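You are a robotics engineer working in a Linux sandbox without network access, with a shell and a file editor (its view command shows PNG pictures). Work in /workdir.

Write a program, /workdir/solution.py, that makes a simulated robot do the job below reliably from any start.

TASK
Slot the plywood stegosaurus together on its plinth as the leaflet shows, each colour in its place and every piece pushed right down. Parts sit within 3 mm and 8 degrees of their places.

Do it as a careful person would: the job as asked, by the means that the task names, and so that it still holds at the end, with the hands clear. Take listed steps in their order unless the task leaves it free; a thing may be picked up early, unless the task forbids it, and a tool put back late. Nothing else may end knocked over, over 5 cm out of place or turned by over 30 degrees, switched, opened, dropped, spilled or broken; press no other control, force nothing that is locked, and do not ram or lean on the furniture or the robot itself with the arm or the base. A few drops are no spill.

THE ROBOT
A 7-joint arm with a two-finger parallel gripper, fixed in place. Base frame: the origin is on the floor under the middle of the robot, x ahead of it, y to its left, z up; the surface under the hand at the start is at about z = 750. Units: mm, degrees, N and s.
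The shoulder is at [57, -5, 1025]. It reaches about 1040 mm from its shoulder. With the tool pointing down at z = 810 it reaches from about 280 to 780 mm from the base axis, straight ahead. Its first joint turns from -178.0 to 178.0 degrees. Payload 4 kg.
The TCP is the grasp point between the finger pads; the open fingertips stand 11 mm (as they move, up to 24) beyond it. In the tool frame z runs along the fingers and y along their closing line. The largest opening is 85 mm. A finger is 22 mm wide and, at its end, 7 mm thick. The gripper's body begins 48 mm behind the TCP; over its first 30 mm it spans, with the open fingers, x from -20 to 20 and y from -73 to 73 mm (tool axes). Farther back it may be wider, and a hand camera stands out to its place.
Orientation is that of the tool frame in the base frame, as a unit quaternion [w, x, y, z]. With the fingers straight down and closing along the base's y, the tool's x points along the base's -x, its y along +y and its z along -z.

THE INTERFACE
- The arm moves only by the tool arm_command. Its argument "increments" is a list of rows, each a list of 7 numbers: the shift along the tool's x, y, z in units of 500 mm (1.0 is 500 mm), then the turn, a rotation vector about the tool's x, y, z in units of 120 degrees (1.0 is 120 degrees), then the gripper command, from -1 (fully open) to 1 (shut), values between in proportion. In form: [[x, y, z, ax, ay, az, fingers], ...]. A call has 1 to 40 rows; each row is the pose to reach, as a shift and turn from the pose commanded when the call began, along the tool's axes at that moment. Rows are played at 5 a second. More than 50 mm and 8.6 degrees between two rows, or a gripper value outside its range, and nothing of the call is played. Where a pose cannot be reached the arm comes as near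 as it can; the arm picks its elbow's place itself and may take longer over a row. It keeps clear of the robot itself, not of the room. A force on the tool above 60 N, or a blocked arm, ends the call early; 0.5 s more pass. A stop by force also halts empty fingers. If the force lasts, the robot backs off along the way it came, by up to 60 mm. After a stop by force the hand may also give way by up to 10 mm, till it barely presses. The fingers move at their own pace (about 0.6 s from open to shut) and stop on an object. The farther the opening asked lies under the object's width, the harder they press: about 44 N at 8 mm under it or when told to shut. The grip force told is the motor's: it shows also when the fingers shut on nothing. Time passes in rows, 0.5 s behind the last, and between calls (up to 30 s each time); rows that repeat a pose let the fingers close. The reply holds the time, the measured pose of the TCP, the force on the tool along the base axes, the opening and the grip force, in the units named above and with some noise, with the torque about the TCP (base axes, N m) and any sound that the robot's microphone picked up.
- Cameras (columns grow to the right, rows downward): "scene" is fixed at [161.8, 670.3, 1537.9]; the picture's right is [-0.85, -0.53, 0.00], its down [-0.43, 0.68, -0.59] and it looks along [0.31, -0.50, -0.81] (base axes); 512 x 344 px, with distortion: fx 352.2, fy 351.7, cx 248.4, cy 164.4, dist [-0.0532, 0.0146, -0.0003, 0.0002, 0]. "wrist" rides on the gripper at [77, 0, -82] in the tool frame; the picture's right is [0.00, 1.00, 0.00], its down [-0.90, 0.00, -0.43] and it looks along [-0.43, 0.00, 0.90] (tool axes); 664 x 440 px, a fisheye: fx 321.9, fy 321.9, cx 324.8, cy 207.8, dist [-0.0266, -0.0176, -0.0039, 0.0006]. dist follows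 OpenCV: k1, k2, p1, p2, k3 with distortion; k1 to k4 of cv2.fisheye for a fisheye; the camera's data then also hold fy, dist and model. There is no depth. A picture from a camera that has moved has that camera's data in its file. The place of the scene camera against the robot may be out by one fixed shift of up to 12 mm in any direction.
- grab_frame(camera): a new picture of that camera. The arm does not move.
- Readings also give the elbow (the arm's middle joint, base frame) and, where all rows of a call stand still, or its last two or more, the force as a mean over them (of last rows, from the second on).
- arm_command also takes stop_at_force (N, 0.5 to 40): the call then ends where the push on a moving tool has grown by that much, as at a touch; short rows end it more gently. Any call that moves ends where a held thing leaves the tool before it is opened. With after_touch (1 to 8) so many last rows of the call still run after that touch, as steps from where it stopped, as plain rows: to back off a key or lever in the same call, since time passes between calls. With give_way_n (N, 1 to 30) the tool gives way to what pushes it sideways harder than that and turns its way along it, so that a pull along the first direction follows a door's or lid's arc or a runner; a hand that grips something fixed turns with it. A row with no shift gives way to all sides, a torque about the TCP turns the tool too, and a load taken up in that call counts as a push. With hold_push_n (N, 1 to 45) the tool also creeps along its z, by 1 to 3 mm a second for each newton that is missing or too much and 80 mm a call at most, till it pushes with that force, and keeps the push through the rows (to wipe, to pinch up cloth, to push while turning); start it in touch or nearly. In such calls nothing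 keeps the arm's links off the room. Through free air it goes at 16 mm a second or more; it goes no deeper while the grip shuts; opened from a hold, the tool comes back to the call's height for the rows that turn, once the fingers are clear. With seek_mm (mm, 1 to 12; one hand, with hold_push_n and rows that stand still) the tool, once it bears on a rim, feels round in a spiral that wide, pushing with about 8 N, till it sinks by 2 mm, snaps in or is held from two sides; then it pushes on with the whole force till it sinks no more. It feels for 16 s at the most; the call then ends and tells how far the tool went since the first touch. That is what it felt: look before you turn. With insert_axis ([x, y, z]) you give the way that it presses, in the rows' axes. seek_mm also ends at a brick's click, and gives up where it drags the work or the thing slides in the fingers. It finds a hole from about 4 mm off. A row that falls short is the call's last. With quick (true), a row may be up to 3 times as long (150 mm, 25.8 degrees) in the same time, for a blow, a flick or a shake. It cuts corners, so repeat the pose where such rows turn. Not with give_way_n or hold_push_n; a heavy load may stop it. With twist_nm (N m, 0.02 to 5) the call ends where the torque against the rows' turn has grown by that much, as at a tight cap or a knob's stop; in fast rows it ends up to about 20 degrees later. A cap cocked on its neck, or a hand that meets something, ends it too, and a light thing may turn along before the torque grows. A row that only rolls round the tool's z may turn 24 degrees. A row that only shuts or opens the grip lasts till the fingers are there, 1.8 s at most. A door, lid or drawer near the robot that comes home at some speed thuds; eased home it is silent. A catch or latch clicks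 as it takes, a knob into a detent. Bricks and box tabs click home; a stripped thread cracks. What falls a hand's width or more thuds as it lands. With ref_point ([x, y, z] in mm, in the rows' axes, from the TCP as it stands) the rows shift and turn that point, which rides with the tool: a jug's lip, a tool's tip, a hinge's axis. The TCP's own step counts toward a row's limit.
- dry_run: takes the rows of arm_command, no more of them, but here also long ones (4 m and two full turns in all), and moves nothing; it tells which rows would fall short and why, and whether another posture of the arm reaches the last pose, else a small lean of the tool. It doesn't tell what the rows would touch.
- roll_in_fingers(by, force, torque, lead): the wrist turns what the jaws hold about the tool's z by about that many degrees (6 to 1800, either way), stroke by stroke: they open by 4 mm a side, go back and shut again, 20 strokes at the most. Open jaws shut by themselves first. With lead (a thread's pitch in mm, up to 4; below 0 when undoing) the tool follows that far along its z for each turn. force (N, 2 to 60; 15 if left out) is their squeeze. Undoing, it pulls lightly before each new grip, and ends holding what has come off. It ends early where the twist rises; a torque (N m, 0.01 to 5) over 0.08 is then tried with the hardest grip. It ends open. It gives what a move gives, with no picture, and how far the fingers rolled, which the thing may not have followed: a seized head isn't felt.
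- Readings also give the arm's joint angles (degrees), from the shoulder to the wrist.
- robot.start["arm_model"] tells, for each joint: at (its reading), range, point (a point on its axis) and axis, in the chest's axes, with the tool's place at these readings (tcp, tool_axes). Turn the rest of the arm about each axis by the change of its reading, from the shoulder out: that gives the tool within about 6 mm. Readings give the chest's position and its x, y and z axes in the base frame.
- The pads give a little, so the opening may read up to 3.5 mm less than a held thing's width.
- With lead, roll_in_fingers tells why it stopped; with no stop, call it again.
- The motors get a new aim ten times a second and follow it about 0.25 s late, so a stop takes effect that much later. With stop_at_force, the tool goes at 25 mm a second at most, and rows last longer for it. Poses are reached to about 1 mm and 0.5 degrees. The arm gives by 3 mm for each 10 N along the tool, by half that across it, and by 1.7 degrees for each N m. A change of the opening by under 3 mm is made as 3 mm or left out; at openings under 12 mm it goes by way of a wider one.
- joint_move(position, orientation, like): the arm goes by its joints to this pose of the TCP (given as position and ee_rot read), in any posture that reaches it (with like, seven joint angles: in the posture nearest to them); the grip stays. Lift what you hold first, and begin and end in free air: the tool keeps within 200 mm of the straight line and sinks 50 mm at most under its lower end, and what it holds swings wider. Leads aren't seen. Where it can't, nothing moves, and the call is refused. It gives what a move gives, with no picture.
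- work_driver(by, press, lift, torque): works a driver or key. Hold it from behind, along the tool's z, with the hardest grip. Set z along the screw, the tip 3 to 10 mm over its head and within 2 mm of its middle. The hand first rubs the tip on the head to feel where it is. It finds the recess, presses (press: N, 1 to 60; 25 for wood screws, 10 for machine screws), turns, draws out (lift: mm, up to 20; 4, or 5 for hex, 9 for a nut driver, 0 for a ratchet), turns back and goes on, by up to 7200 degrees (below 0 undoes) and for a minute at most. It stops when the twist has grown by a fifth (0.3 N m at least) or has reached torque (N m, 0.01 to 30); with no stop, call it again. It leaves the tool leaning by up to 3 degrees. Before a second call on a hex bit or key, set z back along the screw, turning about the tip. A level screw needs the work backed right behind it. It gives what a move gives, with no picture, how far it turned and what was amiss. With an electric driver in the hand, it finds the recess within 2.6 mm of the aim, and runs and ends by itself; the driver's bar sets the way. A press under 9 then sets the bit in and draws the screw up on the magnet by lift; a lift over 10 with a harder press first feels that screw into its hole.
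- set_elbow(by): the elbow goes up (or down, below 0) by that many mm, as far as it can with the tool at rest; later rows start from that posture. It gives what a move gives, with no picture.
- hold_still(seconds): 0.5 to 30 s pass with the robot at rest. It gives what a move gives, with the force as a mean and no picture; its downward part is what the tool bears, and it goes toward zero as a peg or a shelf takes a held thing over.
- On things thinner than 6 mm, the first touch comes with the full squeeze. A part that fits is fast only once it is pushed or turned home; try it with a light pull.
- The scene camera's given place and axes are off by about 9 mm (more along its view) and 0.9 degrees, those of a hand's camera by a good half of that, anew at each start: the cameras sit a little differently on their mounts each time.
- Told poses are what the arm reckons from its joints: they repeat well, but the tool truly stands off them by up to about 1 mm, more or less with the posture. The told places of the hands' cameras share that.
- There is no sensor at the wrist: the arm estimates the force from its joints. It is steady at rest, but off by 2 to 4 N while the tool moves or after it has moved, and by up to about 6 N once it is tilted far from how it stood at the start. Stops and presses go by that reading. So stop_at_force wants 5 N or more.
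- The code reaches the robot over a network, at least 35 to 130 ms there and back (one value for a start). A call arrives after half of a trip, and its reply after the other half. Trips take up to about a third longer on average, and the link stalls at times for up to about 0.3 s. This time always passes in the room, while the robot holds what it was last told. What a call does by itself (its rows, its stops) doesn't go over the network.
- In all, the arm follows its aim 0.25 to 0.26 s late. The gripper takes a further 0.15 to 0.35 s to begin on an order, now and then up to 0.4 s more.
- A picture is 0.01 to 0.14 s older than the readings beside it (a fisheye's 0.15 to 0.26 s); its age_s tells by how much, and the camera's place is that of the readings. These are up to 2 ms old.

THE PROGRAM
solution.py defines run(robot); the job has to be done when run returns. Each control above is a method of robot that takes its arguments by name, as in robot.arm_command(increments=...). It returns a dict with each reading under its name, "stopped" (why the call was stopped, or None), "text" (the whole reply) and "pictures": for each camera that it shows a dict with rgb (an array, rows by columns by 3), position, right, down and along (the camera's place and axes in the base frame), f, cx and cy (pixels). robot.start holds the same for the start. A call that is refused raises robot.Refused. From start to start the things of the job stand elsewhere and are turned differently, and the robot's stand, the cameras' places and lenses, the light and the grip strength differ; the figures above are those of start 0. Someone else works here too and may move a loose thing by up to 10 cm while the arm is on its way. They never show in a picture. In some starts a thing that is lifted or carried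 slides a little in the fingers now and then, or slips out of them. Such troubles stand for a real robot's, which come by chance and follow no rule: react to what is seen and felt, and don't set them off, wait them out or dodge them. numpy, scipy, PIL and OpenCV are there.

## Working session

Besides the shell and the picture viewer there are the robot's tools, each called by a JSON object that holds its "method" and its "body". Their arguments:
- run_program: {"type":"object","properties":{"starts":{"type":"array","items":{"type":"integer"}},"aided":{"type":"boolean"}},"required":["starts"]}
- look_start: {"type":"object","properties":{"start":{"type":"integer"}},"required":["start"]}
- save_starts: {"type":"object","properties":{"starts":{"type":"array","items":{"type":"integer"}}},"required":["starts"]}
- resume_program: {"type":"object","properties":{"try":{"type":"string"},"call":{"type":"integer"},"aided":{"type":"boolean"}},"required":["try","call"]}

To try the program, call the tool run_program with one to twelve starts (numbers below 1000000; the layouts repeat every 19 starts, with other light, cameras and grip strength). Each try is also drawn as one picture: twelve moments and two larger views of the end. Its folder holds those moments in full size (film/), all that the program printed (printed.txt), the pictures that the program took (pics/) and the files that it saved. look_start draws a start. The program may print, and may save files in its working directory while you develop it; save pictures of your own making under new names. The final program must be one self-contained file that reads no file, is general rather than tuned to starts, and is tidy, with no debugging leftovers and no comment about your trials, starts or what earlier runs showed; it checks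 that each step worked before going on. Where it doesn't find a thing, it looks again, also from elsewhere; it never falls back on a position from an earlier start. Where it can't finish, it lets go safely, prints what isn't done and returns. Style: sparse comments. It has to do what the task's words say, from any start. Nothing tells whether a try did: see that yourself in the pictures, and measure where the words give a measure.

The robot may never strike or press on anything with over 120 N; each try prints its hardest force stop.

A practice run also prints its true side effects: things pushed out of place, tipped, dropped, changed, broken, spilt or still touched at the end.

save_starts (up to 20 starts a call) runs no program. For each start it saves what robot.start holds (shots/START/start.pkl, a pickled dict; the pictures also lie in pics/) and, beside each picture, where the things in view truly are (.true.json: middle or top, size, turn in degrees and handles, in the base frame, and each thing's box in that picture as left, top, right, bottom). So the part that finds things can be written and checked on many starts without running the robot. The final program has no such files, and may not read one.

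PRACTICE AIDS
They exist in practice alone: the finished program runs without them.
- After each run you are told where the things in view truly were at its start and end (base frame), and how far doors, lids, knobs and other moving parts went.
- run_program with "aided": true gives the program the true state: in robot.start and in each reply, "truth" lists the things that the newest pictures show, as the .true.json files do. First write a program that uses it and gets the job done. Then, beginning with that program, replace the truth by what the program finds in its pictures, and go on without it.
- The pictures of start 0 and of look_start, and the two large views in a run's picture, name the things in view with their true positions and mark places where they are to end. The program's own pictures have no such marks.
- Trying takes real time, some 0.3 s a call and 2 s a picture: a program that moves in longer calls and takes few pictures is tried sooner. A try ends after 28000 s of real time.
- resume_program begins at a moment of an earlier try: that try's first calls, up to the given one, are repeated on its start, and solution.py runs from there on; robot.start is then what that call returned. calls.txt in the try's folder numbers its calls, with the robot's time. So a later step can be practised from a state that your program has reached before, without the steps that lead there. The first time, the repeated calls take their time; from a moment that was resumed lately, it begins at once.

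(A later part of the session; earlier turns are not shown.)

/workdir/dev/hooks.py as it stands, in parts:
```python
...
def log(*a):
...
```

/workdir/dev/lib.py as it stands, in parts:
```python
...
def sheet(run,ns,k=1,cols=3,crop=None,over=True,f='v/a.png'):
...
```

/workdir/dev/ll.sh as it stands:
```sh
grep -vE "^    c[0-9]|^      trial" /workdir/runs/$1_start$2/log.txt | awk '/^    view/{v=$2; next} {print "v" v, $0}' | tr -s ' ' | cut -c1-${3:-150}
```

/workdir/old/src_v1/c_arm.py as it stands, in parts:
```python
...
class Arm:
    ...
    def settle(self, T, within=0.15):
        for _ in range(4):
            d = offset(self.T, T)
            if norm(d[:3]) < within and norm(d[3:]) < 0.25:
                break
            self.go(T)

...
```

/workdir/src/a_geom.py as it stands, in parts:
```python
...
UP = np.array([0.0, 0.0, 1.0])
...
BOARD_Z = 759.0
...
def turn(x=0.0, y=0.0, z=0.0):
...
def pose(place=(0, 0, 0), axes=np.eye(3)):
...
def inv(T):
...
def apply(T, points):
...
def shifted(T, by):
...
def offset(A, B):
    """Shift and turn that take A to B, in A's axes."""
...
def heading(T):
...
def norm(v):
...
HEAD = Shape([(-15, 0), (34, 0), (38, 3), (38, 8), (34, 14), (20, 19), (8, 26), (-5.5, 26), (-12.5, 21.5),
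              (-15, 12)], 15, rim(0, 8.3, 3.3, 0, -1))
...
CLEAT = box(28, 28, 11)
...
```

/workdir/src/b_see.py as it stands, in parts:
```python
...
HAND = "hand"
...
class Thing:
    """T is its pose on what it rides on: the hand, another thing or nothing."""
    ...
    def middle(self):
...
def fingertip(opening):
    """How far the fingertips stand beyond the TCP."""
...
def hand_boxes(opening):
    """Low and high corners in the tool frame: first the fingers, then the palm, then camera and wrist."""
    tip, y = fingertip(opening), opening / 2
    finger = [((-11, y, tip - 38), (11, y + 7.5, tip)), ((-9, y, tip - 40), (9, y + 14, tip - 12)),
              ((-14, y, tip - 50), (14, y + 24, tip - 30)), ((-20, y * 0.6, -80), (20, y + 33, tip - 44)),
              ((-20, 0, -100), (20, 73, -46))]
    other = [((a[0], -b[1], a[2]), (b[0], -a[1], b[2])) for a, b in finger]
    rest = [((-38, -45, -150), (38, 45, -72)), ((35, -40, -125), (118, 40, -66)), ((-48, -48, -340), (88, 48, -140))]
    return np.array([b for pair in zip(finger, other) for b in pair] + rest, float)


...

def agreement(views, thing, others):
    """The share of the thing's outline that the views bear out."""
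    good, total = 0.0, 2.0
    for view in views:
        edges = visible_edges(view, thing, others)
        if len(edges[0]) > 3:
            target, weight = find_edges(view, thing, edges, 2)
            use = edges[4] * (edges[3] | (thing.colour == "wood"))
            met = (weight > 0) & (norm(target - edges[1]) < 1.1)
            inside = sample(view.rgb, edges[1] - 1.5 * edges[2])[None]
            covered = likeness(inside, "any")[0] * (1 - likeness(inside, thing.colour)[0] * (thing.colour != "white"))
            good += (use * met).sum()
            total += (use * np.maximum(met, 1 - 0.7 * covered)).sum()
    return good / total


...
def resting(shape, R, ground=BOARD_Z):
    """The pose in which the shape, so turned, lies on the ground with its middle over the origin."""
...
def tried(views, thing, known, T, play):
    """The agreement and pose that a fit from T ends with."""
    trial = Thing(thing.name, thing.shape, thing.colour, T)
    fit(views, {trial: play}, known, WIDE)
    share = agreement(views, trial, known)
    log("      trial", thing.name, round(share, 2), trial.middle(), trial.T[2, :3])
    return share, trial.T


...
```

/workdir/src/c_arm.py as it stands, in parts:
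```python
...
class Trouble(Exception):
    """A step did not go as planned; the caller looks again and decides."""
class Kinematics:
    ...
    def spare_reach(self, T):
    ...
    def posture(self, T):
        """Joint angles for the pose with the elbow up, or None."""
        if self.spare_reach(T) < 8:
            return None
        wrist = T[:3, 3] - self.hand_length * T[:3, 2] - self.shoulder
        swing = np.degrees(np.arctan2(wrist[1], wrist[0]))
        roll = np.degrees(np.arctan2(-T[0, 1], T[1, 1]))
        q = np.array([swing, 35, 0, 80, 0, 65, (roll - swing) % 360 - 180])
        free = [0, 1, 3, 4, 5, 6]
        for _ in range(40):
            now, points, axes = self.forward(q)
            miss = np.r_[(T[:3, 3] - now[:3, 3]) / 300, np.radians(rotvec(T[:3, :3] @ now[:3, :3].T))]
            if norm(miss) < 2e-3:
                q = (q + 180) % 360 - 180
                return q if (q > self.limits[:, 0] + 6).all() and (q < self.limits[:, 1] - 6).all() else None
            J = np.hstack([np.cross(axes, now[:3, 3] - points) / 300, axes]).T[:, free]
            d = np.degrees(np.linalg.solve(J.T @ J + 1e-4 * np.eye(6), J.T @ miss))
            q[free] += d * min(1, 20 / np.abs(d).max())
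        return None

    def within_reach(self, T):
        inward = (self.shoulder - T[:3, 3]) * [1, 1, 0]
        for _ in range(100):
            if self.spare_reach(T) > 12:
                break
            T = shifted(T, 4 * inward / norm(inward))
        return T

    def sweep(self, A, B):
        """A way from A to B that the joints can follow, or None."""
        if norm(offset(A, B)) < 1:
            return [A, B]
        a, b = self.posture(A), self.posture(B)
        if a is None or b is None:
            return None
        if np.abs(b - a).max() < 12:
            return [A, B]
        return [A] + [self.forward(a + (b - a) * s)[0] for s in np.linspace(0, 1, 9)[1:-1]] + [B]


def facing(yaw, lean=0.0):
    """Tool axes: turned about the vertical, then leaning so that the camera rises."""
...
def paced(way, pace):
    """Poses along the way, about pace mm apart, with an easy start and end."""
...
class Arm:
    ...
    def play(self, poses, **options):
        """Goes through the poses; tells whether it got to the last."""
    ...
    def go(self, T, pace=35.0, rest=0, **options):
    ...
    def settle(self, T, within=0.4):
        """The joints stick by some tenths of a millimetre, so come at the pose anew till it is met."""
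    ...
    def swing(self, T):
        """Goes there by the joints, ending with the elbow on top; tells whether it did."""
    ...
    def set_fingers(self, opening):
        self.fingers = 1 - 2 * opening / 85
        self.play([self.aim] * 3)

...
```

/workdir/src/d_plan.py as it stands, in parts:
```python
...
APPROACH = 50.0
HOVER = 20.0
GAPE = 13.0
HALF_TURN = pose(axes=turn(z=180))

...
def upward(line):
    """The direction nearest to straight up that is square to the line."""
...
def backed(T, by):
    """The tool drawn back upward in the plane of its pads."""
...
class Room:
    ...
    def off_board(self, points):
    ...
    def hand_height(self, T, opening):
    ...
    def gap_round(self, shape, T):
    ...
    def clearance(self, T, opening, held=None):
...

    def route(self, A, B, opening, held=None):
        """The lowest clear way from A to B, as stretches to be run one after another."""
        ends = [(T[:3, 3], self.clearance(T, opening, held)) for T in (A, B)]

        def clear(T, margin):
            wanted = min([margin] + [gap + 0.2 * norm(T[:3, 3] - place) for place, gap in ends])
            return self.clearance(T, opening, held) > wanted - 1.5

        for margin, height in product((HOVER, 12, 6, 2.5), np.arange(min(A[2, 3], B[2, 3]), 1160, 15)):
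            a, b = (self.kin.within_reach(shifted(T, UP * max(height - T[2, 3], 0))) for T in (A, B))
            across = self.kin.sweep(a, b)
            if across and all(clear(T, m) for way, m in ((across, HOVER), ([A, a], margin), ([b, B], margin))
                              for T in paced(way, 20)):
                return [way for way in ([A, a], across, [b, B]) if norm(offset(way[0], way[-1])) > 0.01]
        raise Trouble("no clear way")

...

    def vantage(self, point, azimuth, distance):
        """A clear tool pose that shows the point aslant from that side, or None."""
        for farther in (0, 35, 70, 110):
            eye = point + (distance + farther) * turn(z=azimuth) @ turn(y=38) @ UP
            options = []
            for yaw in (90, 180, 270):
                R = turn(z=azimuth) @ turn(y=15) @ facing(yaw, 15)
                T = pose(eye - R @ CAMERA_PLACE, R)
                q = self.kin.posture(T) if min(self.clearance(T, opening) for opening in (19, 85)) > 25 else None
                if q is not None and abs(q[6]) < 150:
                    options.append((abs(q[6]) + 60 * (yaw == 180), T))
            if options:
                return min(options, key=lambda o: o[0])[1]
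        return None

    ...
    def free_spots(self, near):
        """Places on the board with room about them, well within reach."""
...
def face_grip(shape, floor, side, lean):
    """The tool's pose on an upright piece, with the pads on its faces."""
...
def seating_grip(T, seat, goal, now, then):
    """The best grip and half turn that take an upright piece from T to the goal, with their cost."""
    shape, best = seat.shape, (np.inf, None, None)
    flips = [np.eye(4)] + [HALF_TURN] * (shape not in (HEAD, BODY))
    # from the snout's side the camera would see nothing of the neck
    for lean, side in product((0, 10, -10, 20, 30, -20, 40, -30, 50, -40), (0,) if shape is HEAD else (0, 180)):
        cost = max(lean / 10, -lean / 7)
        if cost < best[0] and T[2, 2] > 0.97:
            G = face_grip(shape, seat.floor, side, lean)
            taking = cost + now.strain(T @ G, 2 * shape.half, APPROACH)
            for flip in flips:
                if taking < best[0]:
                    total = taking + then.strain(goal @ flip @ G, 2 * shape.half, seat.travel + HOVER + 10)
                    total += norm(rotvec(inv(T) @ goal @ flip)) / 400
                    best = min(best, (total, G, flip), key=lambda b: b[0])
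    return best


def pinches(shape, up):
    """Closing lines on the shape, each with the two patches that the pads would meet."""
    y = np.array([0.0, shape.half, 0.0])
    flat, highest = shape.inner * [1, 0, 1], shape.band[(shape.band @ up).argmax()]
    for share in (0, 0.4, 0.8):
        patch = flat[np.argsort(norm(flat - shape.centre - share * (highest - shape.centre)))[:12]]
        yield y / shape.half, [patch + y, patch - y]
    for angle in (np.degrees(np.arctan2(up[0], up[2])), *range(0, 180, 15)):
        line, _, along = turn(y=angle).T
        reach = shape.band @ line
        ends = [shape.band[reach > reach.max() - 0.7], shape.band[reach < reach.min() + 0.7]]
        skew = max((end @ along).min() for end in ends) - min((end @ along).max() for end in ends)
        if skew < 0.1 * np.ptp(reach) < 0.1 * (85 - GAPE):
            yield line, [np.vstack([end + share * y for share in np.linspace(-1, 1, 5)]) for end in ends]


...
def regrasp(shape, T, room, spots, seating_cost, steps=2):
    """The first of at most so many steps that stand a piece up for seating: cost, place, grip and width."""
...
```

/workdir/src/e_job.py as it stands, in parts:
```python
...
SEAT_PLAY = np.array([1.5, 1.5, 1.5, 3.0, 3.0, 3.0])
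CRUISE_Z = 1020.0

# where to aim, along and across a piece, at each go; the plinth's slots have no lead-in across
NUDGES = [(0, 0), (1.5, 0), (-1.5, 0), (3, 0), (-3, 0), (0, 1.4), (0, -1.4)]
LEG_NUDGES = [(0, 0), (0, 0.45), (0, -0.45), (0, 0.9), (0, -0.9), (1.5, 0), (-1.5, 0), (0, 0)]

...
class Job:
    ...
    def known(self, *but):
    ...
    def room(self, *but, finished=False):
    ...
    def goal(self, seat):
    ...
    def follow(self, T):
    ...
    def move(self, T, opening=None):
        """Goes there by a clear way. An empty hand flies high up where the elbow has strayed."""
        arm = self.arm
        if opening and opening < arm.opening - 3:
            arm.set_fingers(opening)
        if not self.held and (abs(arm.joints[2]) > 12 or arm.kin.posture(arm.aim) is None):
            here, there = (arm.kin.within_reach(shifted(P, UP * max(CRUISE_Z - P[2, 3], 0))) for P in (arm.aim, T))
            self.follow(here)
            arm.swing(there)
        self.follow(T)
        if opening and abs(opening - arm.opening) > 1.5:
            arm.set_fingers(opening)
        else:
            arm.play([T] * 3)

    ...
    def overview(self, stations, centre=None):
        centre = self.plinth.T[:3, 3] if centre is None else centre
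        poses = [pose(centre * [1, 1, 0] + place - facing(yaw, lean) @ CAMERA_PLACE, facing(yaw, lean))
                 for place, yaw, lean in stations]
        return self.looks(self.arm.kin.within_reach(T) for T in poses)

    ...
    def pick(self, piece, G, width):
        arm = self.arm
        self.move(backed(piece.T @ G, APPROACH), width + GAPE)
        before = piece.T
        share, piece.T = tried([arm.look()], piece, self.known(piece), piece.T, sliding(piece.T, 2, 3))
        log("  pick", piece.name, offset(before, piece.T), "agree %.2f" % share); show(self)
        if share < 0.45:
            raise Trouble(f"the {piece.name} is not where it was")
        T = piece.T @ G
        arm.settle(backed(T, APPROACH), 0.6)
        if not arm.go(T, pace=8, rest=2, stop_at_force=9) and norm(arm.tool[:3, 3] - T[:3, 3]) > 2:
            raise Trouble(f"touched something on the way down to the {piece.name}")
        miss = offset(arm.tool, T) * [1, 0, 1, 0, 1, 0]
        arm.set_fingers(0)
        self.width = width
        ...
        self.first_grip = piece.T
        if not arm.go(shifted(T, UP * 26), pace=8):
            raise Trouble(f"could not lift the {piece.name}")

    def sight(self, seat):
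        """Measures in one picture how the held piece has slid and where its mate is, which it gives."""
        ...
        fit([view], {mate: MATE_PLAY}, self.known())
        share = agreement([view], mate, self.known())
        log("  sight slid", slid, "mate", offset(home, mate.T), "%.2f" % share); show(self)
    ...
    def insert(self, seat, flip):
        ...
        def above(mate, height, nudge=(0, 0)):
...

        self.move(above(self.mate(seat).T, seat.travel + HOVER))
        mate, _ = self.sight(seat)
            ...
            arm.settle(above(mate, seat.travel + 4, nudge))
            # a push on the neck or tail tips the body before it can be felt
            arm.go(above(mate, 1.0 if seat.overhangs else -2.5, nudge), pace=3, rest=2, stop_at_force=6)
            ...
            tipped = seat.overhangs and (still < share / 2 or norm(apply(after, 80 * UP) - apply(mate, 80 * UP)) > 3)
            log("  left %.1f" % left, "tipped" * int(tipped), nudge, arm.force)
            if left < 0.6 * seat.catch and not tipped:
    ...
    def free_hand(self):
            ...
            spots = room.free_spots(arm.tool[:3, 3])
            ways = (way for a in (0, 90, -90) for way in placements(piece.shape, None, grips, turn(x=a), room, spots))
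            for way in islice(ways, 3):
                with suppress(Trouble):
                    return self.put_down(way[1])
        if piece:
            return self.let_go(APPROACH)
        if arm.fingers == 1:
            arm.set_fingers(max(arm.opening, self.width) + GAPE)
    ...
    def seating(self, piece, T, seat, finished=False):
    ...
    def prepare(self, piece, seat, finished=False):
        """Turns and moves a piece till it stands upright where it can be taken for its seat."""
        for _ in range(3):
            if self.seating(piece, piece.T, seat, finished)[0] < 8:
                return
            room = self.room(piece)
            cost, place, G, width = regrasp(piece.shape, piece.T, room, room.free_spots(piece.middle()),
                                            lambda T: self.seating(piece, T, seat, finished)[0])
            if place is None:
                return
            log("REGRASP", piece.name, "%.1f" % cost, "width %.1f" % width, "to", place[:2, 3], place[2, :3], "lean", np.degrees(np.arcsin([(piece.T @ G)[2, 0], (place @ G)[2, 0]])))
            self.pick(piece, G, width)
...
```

View /workdir/v/a.png

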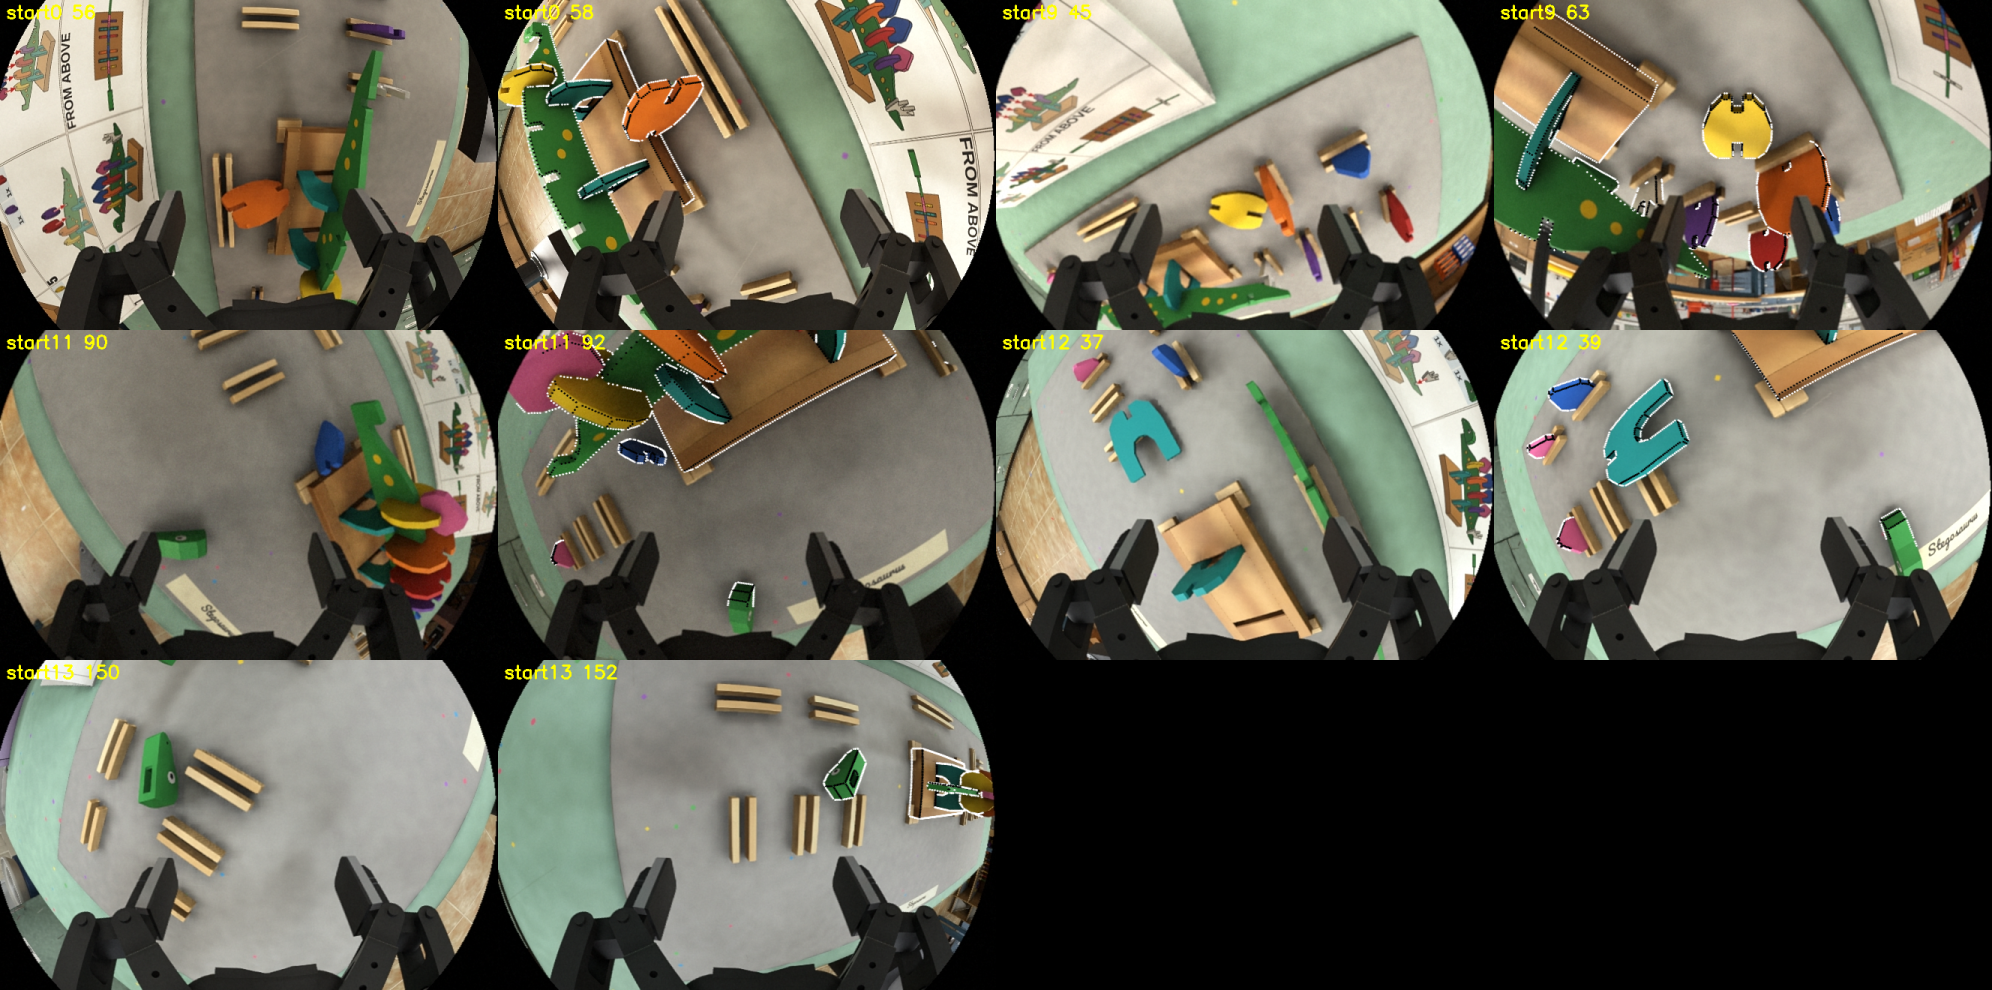

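```bash
cd /workdir; python -m dev.t_hold 013_start13 139 142; python -c "
from dev.lib import *
for n in (141,142,143):
    v=V('013_start13',n); print([(t['name'][:6],t['centre'],t['tilt']) for t in v.r['truth'] if 'body' in t['name'] or 'head' in t['name']])
sheet('013_start13',[141,142],k=2,cols=2,crop=(130,0,530,440))
"; python -m dev.t_hold 013_start9 17 30 | cut -c1-120; grep -A8 "view 63 " runs/013_start9/log.txt | cut -c1-140; sh dev/ll.sh 013 9 | sed -n 4,12p
```

```text
139 dinosaur head [591. 310. 772.] -179.0 1 believed-true [ 1.27  1.14 -0.76] true-tool [ -0.9  -1.  -16.1] toolx [-1.  -0.   0.2]
140 dinosaur head [570. 291. 879.] -90.0 0 believed-true [ 0.54  0.71 -1.26] true-tool [ -0.7  -0.4 -15.6] toolx [ 0.  -1.   0.2]
141 dinosaur head [570. 290. 861.] -89.0 0 believed-true [ 0.32  0.71 -0.56] true-tool [ -0.5  -0.4 -16.3] toolx [ 0.  -1.   0.2]
142 dinosaur head [570. 290. 845.] -89.0 0 believed-true [ 0.92  0.71 -0.56] true-tool [ -1.1  -0.4 -16.3] toolx [ 0.  -1.   0.2]
[('dinosa', [570.0, 132.0, 835.0], 0), ('dinosa', [570.0, 290.0, 861.0], 0)]
[('dinosa', [570.0, 138.0, 842.0], 8), ('dinosa', [570.0, 290.0, 845.0], 0)]
[('dinosa', [570.0, 132.0, 835.0], 0), ('dinosa', [574.0, 353.0, 769.0], 155)]
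17 leg piece [530. 434. 795.] 0.0 0 believed-true [ 0.09 -0.37  0.12] true-tool [ -0.1   0.  -29.8] toolx [ 1.  0. -0.]
18 leg piece [570. 205. 830.] 0.0 1 believed-true [-0.45 -0.21 -0.08] true-tool [  0.5  -0.4 -32.6] toolx [ 1.  0. -0.]
19 leg piece [570. 205. 817.] 0.0 1 believed-true [-0.55 -0.61 -0.08] true-tool [  0.6   0.  -33.1] toolx [ 1.  0. -0.]
20 leg piece [569. 205. 811.] 0.0 1 believed-true [ 0.55 -0.21  0.52] true-tool [ -0.5  -0.4 -32.7] toolx [ 1.  0. -0.]
21 leg piece [570. 204. 816.] 0.0 1 believed-true [-0.31 -0.61  0.72] true-tool [  0.3   0.  -33.4] toolx [ 1.  0. -0.]
22 leg piece [570. 205. 811.] 0.0 1 believed-true [-0.07 -0.71  0.42] true-tool [  0.    0.1 -32.6] toolx [ 1.  0. -0.]
23 leg piece [570. 205. 816.] 0.0 1 believed-true [-0.51 -0.01  0.02] true-tool [  0.5  -0.6 -33.2] toolx [ 1.  0. -0.]
24 leg piece [570. 205. 811.] 0.0 1 believed-true [ 0.07 -0.57  0.43] true-tool [ -0.2  -0.1 -32.6] toolx [ 1.  0. -0.]
25 leg piece [571. 204. 817.] 0.0 1 believed-true [-0.49 -1.01 -0.48] true-tool [  0.3   0.4 -32.7] toolx [ 1.  0. -0.]
26 leg piece [571. 204. 811.] 0.0 1 believed-true [-0.39 -0.35  0.72] true-tool [  0.2  -0.2 -33.4] toolx [ 1.  0. -0.]
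27 leg piece [571. 205. 817.] 0.0 1 believed-true [-0.05 -0.21  0.12] true-tool [  0.1  -0.4 -33.3] toolx [ 1.  0. -0.]
28 leg piece [571. 205. 811.] 0.0 1 believed-true [-0.61 -0.61  0.72] true-tool [  0.6   0.  -33.4] toolx [ 1.  0. -0.]
29 leg piece [569. 205. 817.] 0.0 1 believed-true [ 0.25 -0.91 -0.58] true-tool [ -0.2   0.3 -32.6] toolx [ 1.  0. -0.]
30 leg piece [570. 205. 802.] 0.0 1 believed-true [-0.15 -1.01 -0.58] true-tool [  0.2   0.4 -32.6] toolx [ 1.  0. -0.]
    view 63 c309 cpu 38.7
      trial yellow rib 0.88 [620.88 101.09 761.95] [-0.  1. -0.]
  pick yellow rib [-0.19  0.09  1.51  0.07  0.15 -0.01] agree 0.88
    c310 [624.8 105.4 834.3] [-0.1  1.1 -0.4] 58.8 505.7 [ 2.  30.1] 
    c311 [624.9 105.4 784.5] [-1.  -1.1 -0.1] 58.8 508.7 [ 1.9 28.9] 
    c312 [625.4 109.8 790.7] [-2.6  4.9  7. ] 0.0 510.8 [ 1.9 29. ] 
TROUBLE yellow rib nothing in the fingers
    c313 [625.4 109.6 790.8] [-0.8  1.1 -1.5] 59.3 513.1 [ 1.8 29. ] 
    c314 [625.8 105.9 834.4] [-1.9  1.9 -0.2] 59.3 515.3 [ 2.1 30.4] 
v8 look skipped stopped on the way: out of reach
v9 inspect head (array([474.9 , 151.21, 771.7 ]), array([-0., -0., 1.]))
v9 SEAT front legs cost 0.0 lean 0
v10 pick back legs [-0.34 -0.23 -0.04 -0. -0.02 0.03] agree 0.95
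v11 grip [ 0.21 0.32 -0.02 -0.22 -0.05 -0.04]
v12 sight slid 4.0 mate [-0.24 -0.14 -0.17 0.31 0.77 0.2 ] 0.92
v13 sight slid 3.5 mate [ 0.32 0.15 -0.09 0.25 0.77 0.3 ] 0.96
v14 sight slid 4.0 mate [ 0.32 0.19 -0.24 0.11 1.03 0.4 ] 0.91
v14 left 0.6 (0, 0) [ 1.9 -1.4 2.8]
```

View /workdir/v/a.png

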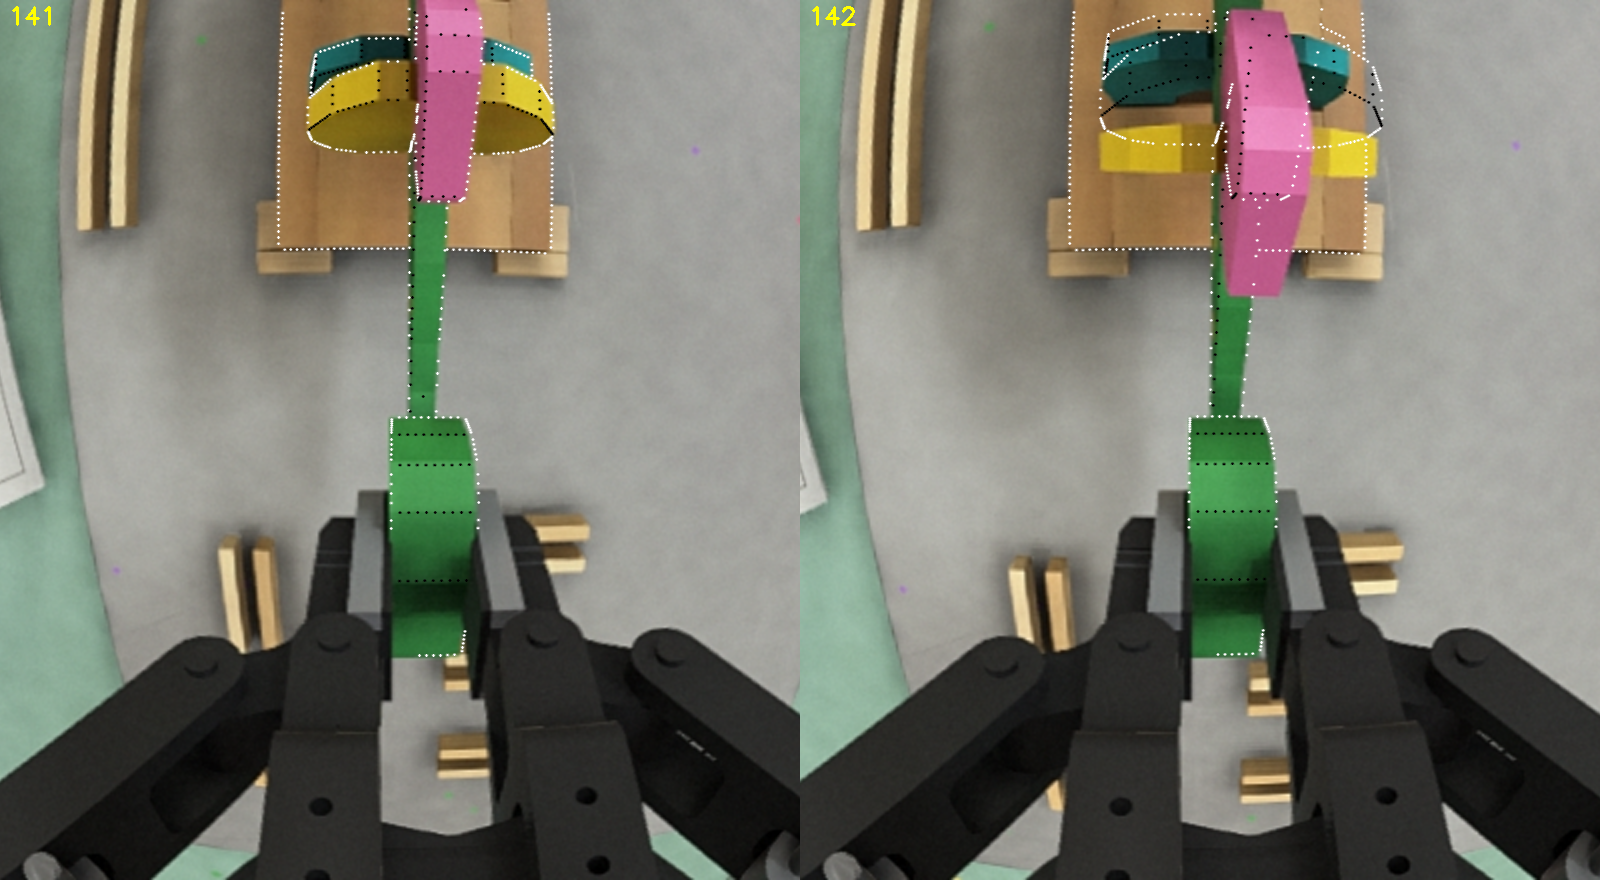

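```bash
cd /workdir; cat > dev/t_case.py <<'EOF'
from dev.t_plan import *
def job_from(run,n):
    v=V(run,n); job=Job(R); th=TH(v)
    job.plinth.T=th[0].T; job.fixtures=[t for t in th if not t.colour]
    for p in job.pieces:
        for t in th:
            if t.name==p.name:
                p.T=t.T
                if t.on is HAND: p.on=HAND; job.held=p
    job.board=job.plinth.T@pose((0,40,0))
    job.cleats=[Thing("cleat", CLEAT, None, job.plinth.T @ pose((x, y, 0))) for x in (-80, 80) for y in (-37, 37)]
    job.arm.tool=job.arm.aim=v.tool; job.arm.opening=v.opening
    return job,v
def named(job,name):
    i=[p.name for p in job.pieces].index(name); return job.pieces[i],job.seats[i]
EOF
python - <<'EOF'
from dev.t_case import *
job,v=job_from('013_start9',62); piece,seat=named(job,'yellow rib'); room=job.room(piece)
c,place,G,w=regrasp(piece.shape,piece.T,room,room.free_spots(piece.middle()),lambda P: job.seating(piece,P,seat)[0])
tip=fingertip(w)
print(c,w,'pad corners in piece',apply(G,[[-11,w/2,tip],[11,w/2,tip]]), 'up',piece.T[2,:3], (piece.T@G)[:3,3], 'gap',room.clearance(piece.T@G,w+13),room.clearance(piece.T@G,w))
print([ (t['centre'],t['yaw'],t['tilt']) for t in V('013_start9',63).r['truth'] if t['name']=='rib piece'])
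# no clear way
for run,n,name in (('013_start2',24,'front legs'),('013_start2',59,'yellow rib'),('013_start9',46,'yellow rib')):
    job,v=job_from(run,n); piece,seat=named(job,name); room=job.room(piece)
    c,place,G,w=regrasp(piece.shape,piece.T,room,room.free_spots(piece.middle()),lambda P: job.seating(piece,P,seat)[0])
    A=shifted(piece.T@G,26*UP); B=shifted(place@G,20*UP); k=job.arm.kin
    print(name,[(h,k.posture(shifted(A,h*UP)),k.posture(shifted(B,h*UP))) for h in (0,40,100)])
# layout 12 head
job,v=job_from('013_start12',9); piece,seat=named(job,'head'); room=job.room(piece,finished=True); goal=job.goal(seat)
for lean in (-10,0,10,20,30,40):
    T=goal@face_grip(HEAD,4,0,lean); print(lean,'gap %.1f reach %.0f'%(room.clearance(T,28),job.arm.kin.spare_reach(shifted(T,44*UP))),job.arm.kin.posture(T))
EOF
```

```text
10.012712250908088 46.0 pad corners in piece [[-23.     8.32  14.18]
 [-23.    -1.99  33.61]] up [ 0.  1. -0.] [623.88 104.53 784.19] gap 1.3115801562118463 0.8999999999999773
[([620.0, 100.0, 762.0], 138.0, 90), ([630.0, 55.0, 791.0], 0.0, 0), ([530.0, -55.0, 791.0], 0.0, 0), ([530.0, 55.0, 787.0], 0.0, 0)]
front legs [(0, array([  28.99,   55.03,    0.  ,   62.01,    0.  ,   62.96, -117.68]), array([  8.94,  76.6 ,   0.  ,  49.71, -35.88, 108.26, 146.64])), (40, array([  28.99,   52.44,    0.  ,   59.66,    0.  ,   67.9 , -117.68]), array([  8.94,  72.55,   0.  ,  51.24, -36.4 , 110.29, 145.06])), (100, array([  28.99,   49.43,    0.  ,   54.45,    0.  ,   76.12, -117.68]), None)]
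yellow rib [(0, array([30.63, 52.83,  0.  , 75.61,  6.43, 78.97, 10.84]), array([  48.3 ,   74.24,    0.  ,   53.12,   31.56,  108.25, -135.31])), (40, array([30.63, 49.51,  0.  , 74.19,  6.35, 83.67, 11.37]), array([  48.3 ,   70.26,    0.  ,   54.35,   32.07,  110.59, -133.77])), (100, array([30.63, 45.25,  0.  , 70.69,  6.32, 91.4 , 12.23]), None)]
yellow rib [(0, array([  17.9 ,   70.82,    0.  ,   34.79,   14.61,  100.68, -150.92]), array([ 41.7 ,  42.88,   0.  , 102.97, -60.17,  25.36, 101.86])), (40, array([  17.9 ,   68.55,    0.  ,   32.5 ,   14.88,  105.09, -149.73]), array([ 41.68,  38.42,   0.  , 101.76, -50.97,  28.59,  91.55])), (100, None, array([ 41.68,  32.5 ,   0.  ,  98.62, -40.47,  34.95,  79.22]))]
-10 gap -13.4 reach 44 [  40.18   59.06    0.     44.87   -7.99   69.58 -127.78]
0 gap 4.2 reach 7 [  43.7    67.87    0.     24.8     0.15   87.15 -133.69]
10 gap 11.0 reach -32 None
20 gap 11.0 reach -69 None
30 gap 11.0 reach -103 None
40 gap 11.0 reach -135 None
```

```bash
cd /workdir; python - <<'EOF'
p='src/c_arm.py'; s=open(p).read()
a=s.index("    def within_reach("); b=s.index("    def sweep(")
s=s[:a]+'''    def eased(self, T):
        """A pose near T that the arm can take: drawn inward, or pointing farther out to spare the wrist."""
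        out = (T[:3, 3] - self.shoulder) * [1, 1, 0]
        out /= norm(out)
        T = next((P for P in (shifted(T, -out * d) for d in range(0, 400, 4)) if self.spare_reach(P) > 8), T)
        leaning = (pose(T[:3, 3], turn(*np.cross(out, UP) * angle) @ T[:3, :3]) for angle in range(0, 50, 8))
        return next((P for P in leaning if self.posture(P) is not None), T)

    def raised(self, T, z):
        return self.eased(shifted(T, UP * (z - T[2, 3]))) if z > T[2, 3] else T

'''+s[b:]
s=s.replace("if self.spare_reach(T) < 8:\n            return None","if self.spare_reach(T) < 4:\n            return None")
open(p,'w').write(s)

p='src/d_plan.py'; s=open(p).read()
s=s.replace("GAPE = 13.0\n","LIFT = 24.0\nGAPE = 10.0\n")
a=s.index("    def route("); b=s.index("    def vantage(")
s=s[:a]+'''    def clear(self, way, margin, opening, held, ends):
        """Whether the way keeps the margin, or as much of it as it can near the ends."""
        gaps = [(T[:3, 3], self.clearance(T, opening, held)) for T in ends]
        return all(self.clearance(T, opening, held) + 1.5
                   > min(margin, *(gap + 0.2 * norm(T[:3, 3] - place) for place, gap in gaps)) for T in paced(way, 15))

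    def exit(self, T, opening, held=None):
        """The pose to go to from T in order to rise freely, or None."""
        across = T[:3, 1] * [1, 1, 0]
        asides = [np.zeros(3)] + [turn(z=a) @ across * d for d in (50, 100) for a in (90, 270, 0, 180)]
        for margin, aside in product((7, 3.5), asides):
            S = shifted(T, aside)
            if self.clear([T, S, self.kin.raised(S, BOARD_Z + 240)], margin, opening, held, [T]):
                if not aside.any() or self.kin.posture(S) is not None:
                    return S
        return None

    def route(self, A, B, opening, held=None):
        """The lowest clear way from A to B, as stretches to be run one after another."""
        exits = [self.exit(T, opening, held) for T in (A, B)]
        for height in np.arange(min(A[2, 3], B[2, 3]), 1160, 15) if all(S is not None for S in exits) else ():
            a, b = (self.kin.raised(S, height) for S in exits)
            across = self.kin.sweep(a, b)
            if across and self.clear(across, HOVER, opening, held, (A, B)):
                stretches = [A, exits[0]], [exits[0], a], across, [b, exits[1]], [exits[1], B]
                return [way for way in stretches if norm(offset(way[0], way[-1])) > 0.01]
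        raise Trouble("no clear way")

    def strain(self, T, width, rise):
        """What speaks against gripping at this pose and rising from it; inf where it can't be done."""
        gap = self.clearance(T, width + GAPE)
        if gap < 0.7 or self.kin.spare_reach(shifted(T, UP * rise)) < 6:
            return np.inf
        gap = min(gap, *(self.clearance(backed(T, rise * share), width + GAPE) for share in (0.3, 0.6, 1)))
        q = self.kin.posture(T)
        if gap < 0.7 or q is None or abs(q[6]) > 160 or self.clearance(T, width + 3) < 0.3:
            return np.inf
        return max(3.5 - gap, 0) + max(abs(q[6]) - 115, 0) / 12 + max(abs(q[5]) - 95, 0) / 4

'''+s[b:]
s=s.replace("if q is not None and abs(q[6]) < 150:","if q is not None and abs(q[6]) < 150 and abs(q[5]) < 102:")
s=s.replace('''    # from the snout's side the camera would see nothing of the neck
    for lean, side in product((0, 10, -10, 20, 30, -20, 40, -30, 50, -40), (0,) if shape is HEAD else (0, 180)):
        cost = max(lean / 10, -lean / 7)
''','''    for lean, side in product((0, 10, -10, 20, 30, -20, 40, -30, 50, -40), (0, 180)):
        # from the snout's side the camera sees little of the body
        cost = max(lean / 10, -lean / 7) + 9 * (shape is HEAD and side > 0)
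''').replace("seat.travel + HOVER + 10)","seat.travel + HOVER)")
a=s.index("def pinches(")
s=s[:a]+'''def pinches(shape, T):
    """Closing lines on the shape, each with the two patches that the pads would meet and how skew they lie."""
    y, up = np.array([0.0, shape.half, 0.0]), T[2, :3]
    flat, highest = shape.inner * [1, 0, 1], shape.band[(shape.band @ up).argmax()]
    for share in (0, 0.4, 0.8):
        patch = flat[np.argsort(norm(flat - shape.centre - share * (highest - shape.centre)))[:12]]
        yield y / shape.half, [patch + y, patch - y], 0.0
    edge = np.vstack([shape.band[::2] + share * y for share in np.linspace(-1, 1, 5)])
    lines = [turn(y=a)[:, 0] for a in (np.degrees(np.arctan2(up[0], up[2])), *range(0, 180, 15))]
    lines += [turn(z=a)[:, 0] @ T[:3, :3] for a in range(0, 180, 15) if 0.2 < abs(up[1]) < 0.98]
    for line in lines:
        reach = edge @ line
        if np.ptp(reach) < 77:
            ends = [edge[reach > reach.max() - 0.7], edge[reach < reach.min() + 0.7]]
            skew = norm(np.cross(ends[0][:, None] - ends[1], line)).min() / np.ptp(reach)
            if skew < 0.45:
                yield line, ends, skew


def loose_grips(shape, T, room):
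    """Grips on a piece that lies anyhow, each as cost, tool pose on the piece and width; the best first."""
    grips = []
    for line, patches, skew in pinches(shape, T):
        y = T[:3, :3] @ line
        if abs(y[2]) > 0.8:
            continue
        up = upward(y)
        frame = np.array([np.cross(y, up), y, up]).T
        width = (patches[0] @ line).max() - (patches[1] @ line).min()
        middle, tip = (patches[0].mean(0) + patches[1].mean(0)) / 2, fingertip(width)
        cost = norm(np.cross(middle - shape.centre, line)) / 20 + 2 * abs(y[2]) + width / 40 + 15 * skew
        for side, lean in product((0, 180), (0, -15, 15, -28, 30, 45, 62)):
            R = frame @ facing(side, lean)
            centred = pose(apply(T, middle) - R @ [np.clip(-lean / 2, -11, 11), 0, tip], R)
            spare = (room.hand_height(centred, width) - 0.9) / up[2]
            for aside, deep in product((0, -3, 3, -6, 6, -11, 11, -15, 15), {min(spare, 10), min(spare, 2)}):
                G = inv(T) @ shifted(centred, frame @ [aside, 0, -deep])
                on_pads = [apply(inv(G), patch) for patch in patches]
                depth = min(np.minimum(11 - np.abs(p[:, 0]), tip - p[:, 2]).max() for p in on_pads)
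                if depth > 2.4:
                    grips.append((cost + 6 / (depth - 2) + abs(lean) / 40, G, width))
    return sorted(grips, key=lambda g: g[0])


def placements(shape, grips, R, room, spots, taking=lambda G, width: 0):
    """Ways to set a piece down so turned with one of the grips: cost, place, grip and width; the best first."""
    rest, usable, found = resting(shape, R), {}, []
    for cost, G, width in grips:
        tool, kind = shifted(rest @ G, [*spots[0], 0]), G[:3, :3].round(2).tobytes()
        if len(usable) < 3 and kind not in usable and tool[2, 2] < -0.42:
            short = max(0.75 - room.hand_height(tool, width), 0)
            if short <= (10 if abs(R[2, 1]) > 0.2 else 0) and (abs(tool[2, 1]) < 0.1 or R[2, 2] < 0.99):
                cost += short / 3 + taking(G, width)
                if cost < np.inf:
                    usable[kind] = cost, shifted(rest, UP * short), G, width
    for (rank, spot), yaw, (cost, rest, G, width) in product(enumerate(spots), range(0, 360, 30), usable.values()):
        place = pose((*spot, 0), turn(z=yaw)) @ rest
        if room.gap_round(shape, place) > 15 and room.off_board(apply(place, shape.corners)).max() < -5:
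            found.append((cost + rank / 4 + room.strain(place @ G, width, APPROACH), place, G, width))
    return sorted((f for f in found if f[0] < np.inf), key=lambda f: f[0])


def regrasp(shape, T, room, spots, seating_cost, steps=2):
    """The next step toward standing a piece up for seating, as cost, place, grip and width: upright at once,
    else flat where it can be stood up from, else as it lies but in the open."""
    def taking(G, width):
        load = Thing("load", shape, None, inv(G))
        load.on = HAND
        cost = room.strain(T @ G, width, LIFT)
        return cost if cost == np.inf or room.exit(backed(T @ G, LIFT), width + GAPE, load) is not None else np.inf

    grips = loose_grips(shape, T, room)
    best = (np.inf, None, None, None)
    for cost, place, G, width in placements(shape, grips, np.eye(3), room, spots, taking)[:30]:
        if cost < best[0]:
            best = min(best, (cost + seating_cost(place), place, G, width), key=lambda way: way[0])
    if best[0] > 13 and steps > 1:
        ways = [way for a in (90, -90) for way in placements(shape, grips, turn(x=a), room, spots, taking)]
        for way in sorted(ways, key=lambda way: way[0])[:24:3]:
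            onward = [way[1][:2, 3], spots[0]]
            if way[0] < best[0] - 5 and regrasp(shape, way[1], room, onward, seating_cost, 1)[0] < best[0]:
                return way
        if best[0] == np.inf:
            return (placements(shape, grips, T[:3, :3], room, spots, taking) + [best])[0]
    return best
'''
open(p,'w').write(s)

p='src/b_see.py'; s=open(p).read()
s=s.replace('''def agreement(views, thing, others):
    """The share of the thing's outline that the views bear out."""
    good, total = 0.0, 2.0
    for view in views:
''','''def agreement(views, things, others):
    """The share of the things' outlines that the views bear out."""
    good, total = 0.0, 2.0
    for view, thing in product(views, things):
''').replace("share = agreement(views, trial, known)","share = agreement(views, [trial], known)")
s=s.replace('''    tip, y = fingertip(opening), opening / 2
''','''    opening = min(opening, 85)
    tip, y = fingertip(opening), opening / 2
''')
open(p,'w').write(s)

p='src/c_arm.py'; s=open(p).read()
s=s.replace("self.fingers = 1 - 2 * opening / 85","self.fingers = max(1 - 2 * opening / 85, -1.0)")
open(p,'w').write(s)

p='src/e_job.py'; s=open(p).read()
s=s.replace('''LEG_NUDGES = [(0, 0), (0, 0.45), (0, -0.45), (0, 0.9), (0, -0.9), (1.5, 0), (-1.5, 0), (0, 0)]''',
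'''LEG_NUDGES = [(0, 0), (0, 0.45), (0, -0.45), (1.3, 0), (-1.3, 0), (0, 0.9), (0, -0.9),
              (1.3, 0.5), (-1.3, -0.5), (1.3, -0.5), (-1.3, 0.5)]''')
s=s.replace('''            here, there = (arm.kin.within_reach(shifted(P, UP * max(CRUISE_Z - P[2, 3], 0))) for P in (arm.aim, T))
            self.follow(here)
            arm.swing(there)
''','''            with suppress(Trouble):
                self.follow(arm.kin.raised(arm.aim, CRUISE_Z))
            if arm.tool[2, 3] > CRUISE_Z - 35:
                arm.swing(arm.kin.raised(T, CRUISE_Z))
''')
s=s.replace("self.arm.kin.within_reach(T) for T in poses","self.arm.kin.eased(T) for T in poses")
s=s.replace('''        self.move(backed(piece.T @ G, APPROACH), width + GAPE)
''','''        T = piece.T @ G
        free = self.room().clear([backed(T, LIFT), backed(T, 2 * APPROACH)], 3, width + GAPE, None, [T])
        height = APPROACH if free else LIFT
        self.move(backed(T, height), width + GAPE)
''').replace("arm.settle(backed(T, APPROACH), 0.6)","arm.settle(backed(T, height), 0.6)").replace("arm.go(shifted(T, UP * 26), pace=8)","arm.go(backed(T, LIFT), pace=8)")
s=s.replace("share = agreement([view], mate, self.known())","share = agreement([view], [p for p in self.pieces if p.on is mate], self.known())")
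a=s.index("            # a push on the neck"); b=s.index("            log(\"  left")
s=s[:a]+'''            # a push on the neck or tail tips the body before it can be felt, so look for that
            for height in (seat.catch - 7, 1) if seat.overhangs else (-2.5,):
                arm.go(above(mate, height, nudge), pace=3, rest=2, stop_at_force=6)
                arm.play([arm.aim] * 2)
                after, still = self.sight(seat)
                tipped = seat.overhangs and (still < 0.6 * share or norm(apply(after, TOP) - apply(mate, TOP)) > 2.8)
                if tipped:
                    break
            left = arm.tool[2, 3] - above(mate, 0)[2, 3]
'''+s[b:]
s=s.replace("CRUISE_Z = 1020.0\n","CRUISE_Z = 1020.0\nTOP = 90 * UP\n")
s=s.replace("placements(piece.shape, None, grips,","placements(piece.shape, grips,")
s=s.replace('''        for _ in range(3):
            if self.seating(piece, piece.T, seat, finished)[0] < 8:
                return
''','''        for _ in range(4):
            now = self.seating(piece, piece.T, seat, finished)[0]
            if now < 8:
                return
''').replace('''            if place is None:
                return
''','''            if place is None or now < np.inf and now < self.seating(piece, place, seat, finished)[0] + 3:
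                return
''')
open(p,'w').write(s)
EOF
cat >> dev/t_case.py <<'EOF'
def chain(job,piece,seat,T):
    room=job.room(piece); out=[]; t=time.time()
    for n in range(4):
        if job.seating(piece,T,seat)[0]<np.inf: out.append('OK'); break
        c,place,G,w=regrasp(piece.shape,T,room,room.free_spots(T[:3,3]),lambda P: job.seating(piece,P,seat)[0])
        if place is None: out.append('FAIL'); break
        try:
            L=Thing('l',piece.shape,None,inv(G)); L.on=HAND; room.route(backed(T@G,LIFT),shifted(place@G,HOVER*UP),w,L); r=''
        except Trouble: r=' NOROUTE'
        out.append('c%.1f w%.0f %.0f>%.0f %s%s'%(c,w,*np.degrees(np.arcsin([(T@G)[2,0],(place@G)[2,0]])),place[2,:3].round(1),r)); T=place
        if 0.3<abs(T[2,1])<0.99: T=pose((*apply(T,piece.shape.middle)[:2],0),turn(z=heading(T)))@resting(piece.shape,turn(x=90))
    return out,'%.0fs'%(time.time()-t)
if __name__=='__main__':
    for run,n,name in (('013_start0',58,'orange rib'),('013_start9',46,'yellow rib'),('013_start9',70,'yellow rib'),('013_start11',92,'front blue plate'),('013_start12',39,'front legs'),('013_start13',152,'head'),('013_start2',24,'front legs'),('013_start2',59,'yellow rib')):
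        job,v=job_from(run,n); piece,seat=named(job,name)
        if name=='front legs': seat=job.seats[1]
        print(run,name,*chain(job,piece,seat,piece.T),flush=True)
EOF
python -m dev.t_case; python - <<'EOF'
import pickle,glob,numpy as np
c=np.array([pickle.load(open(f,'rb'))['chest position'] for f in glob.glob('/workdir/shots/*/start.pkl')]); print(len(c),c.min(0),c.max(0))
EOF
```

```text
013_start0 orange rib ['c1.1 w6 -0>-0 [ 0.9 -0.1 -0.4]', 'c10.0 w70 -28>55 [ 0. -1.  0.]', 'c5.1 w56 -28>62 [0. 0. 1.]', 'OK'] 8s
013_start9 yellow rib ['FAIL'] 6s
013_start9 yellow rib ['FAIL'] 4s
013_start11 front blue plate ['FAIL'] 4s
013_start12 front legs ['c5.4 w72 0>22 [ 0. -1.  0.]', 'c8.9 w58 -28>62 [0. 0. 1.]', 'OK'] 3s
013_start13 head ['c3.4 w15 0>0 [-0.4 -0.  -0.9]', 'c10.1 w54 -28>62 [0. 1. 0.]', 'c6.8 w53 -28>62 [0. 0. 1.]', 'OK'] 6s
013_start2 front legs ['c8.2 w58 0>64 [0. 0. 1.]', 'OK'] 2s
013_start2 yellow rib ['c3.8 w56 -0>0 [0. 1. 0.]', 'c10.9 w46 -28>62 [0. 0. 1.]', 'OK'] 4s
19 [-2.0000e-01 -2.0000e-01  1.0246e+03] [3.000e-01 2.000e-01 1.025e+03]
```

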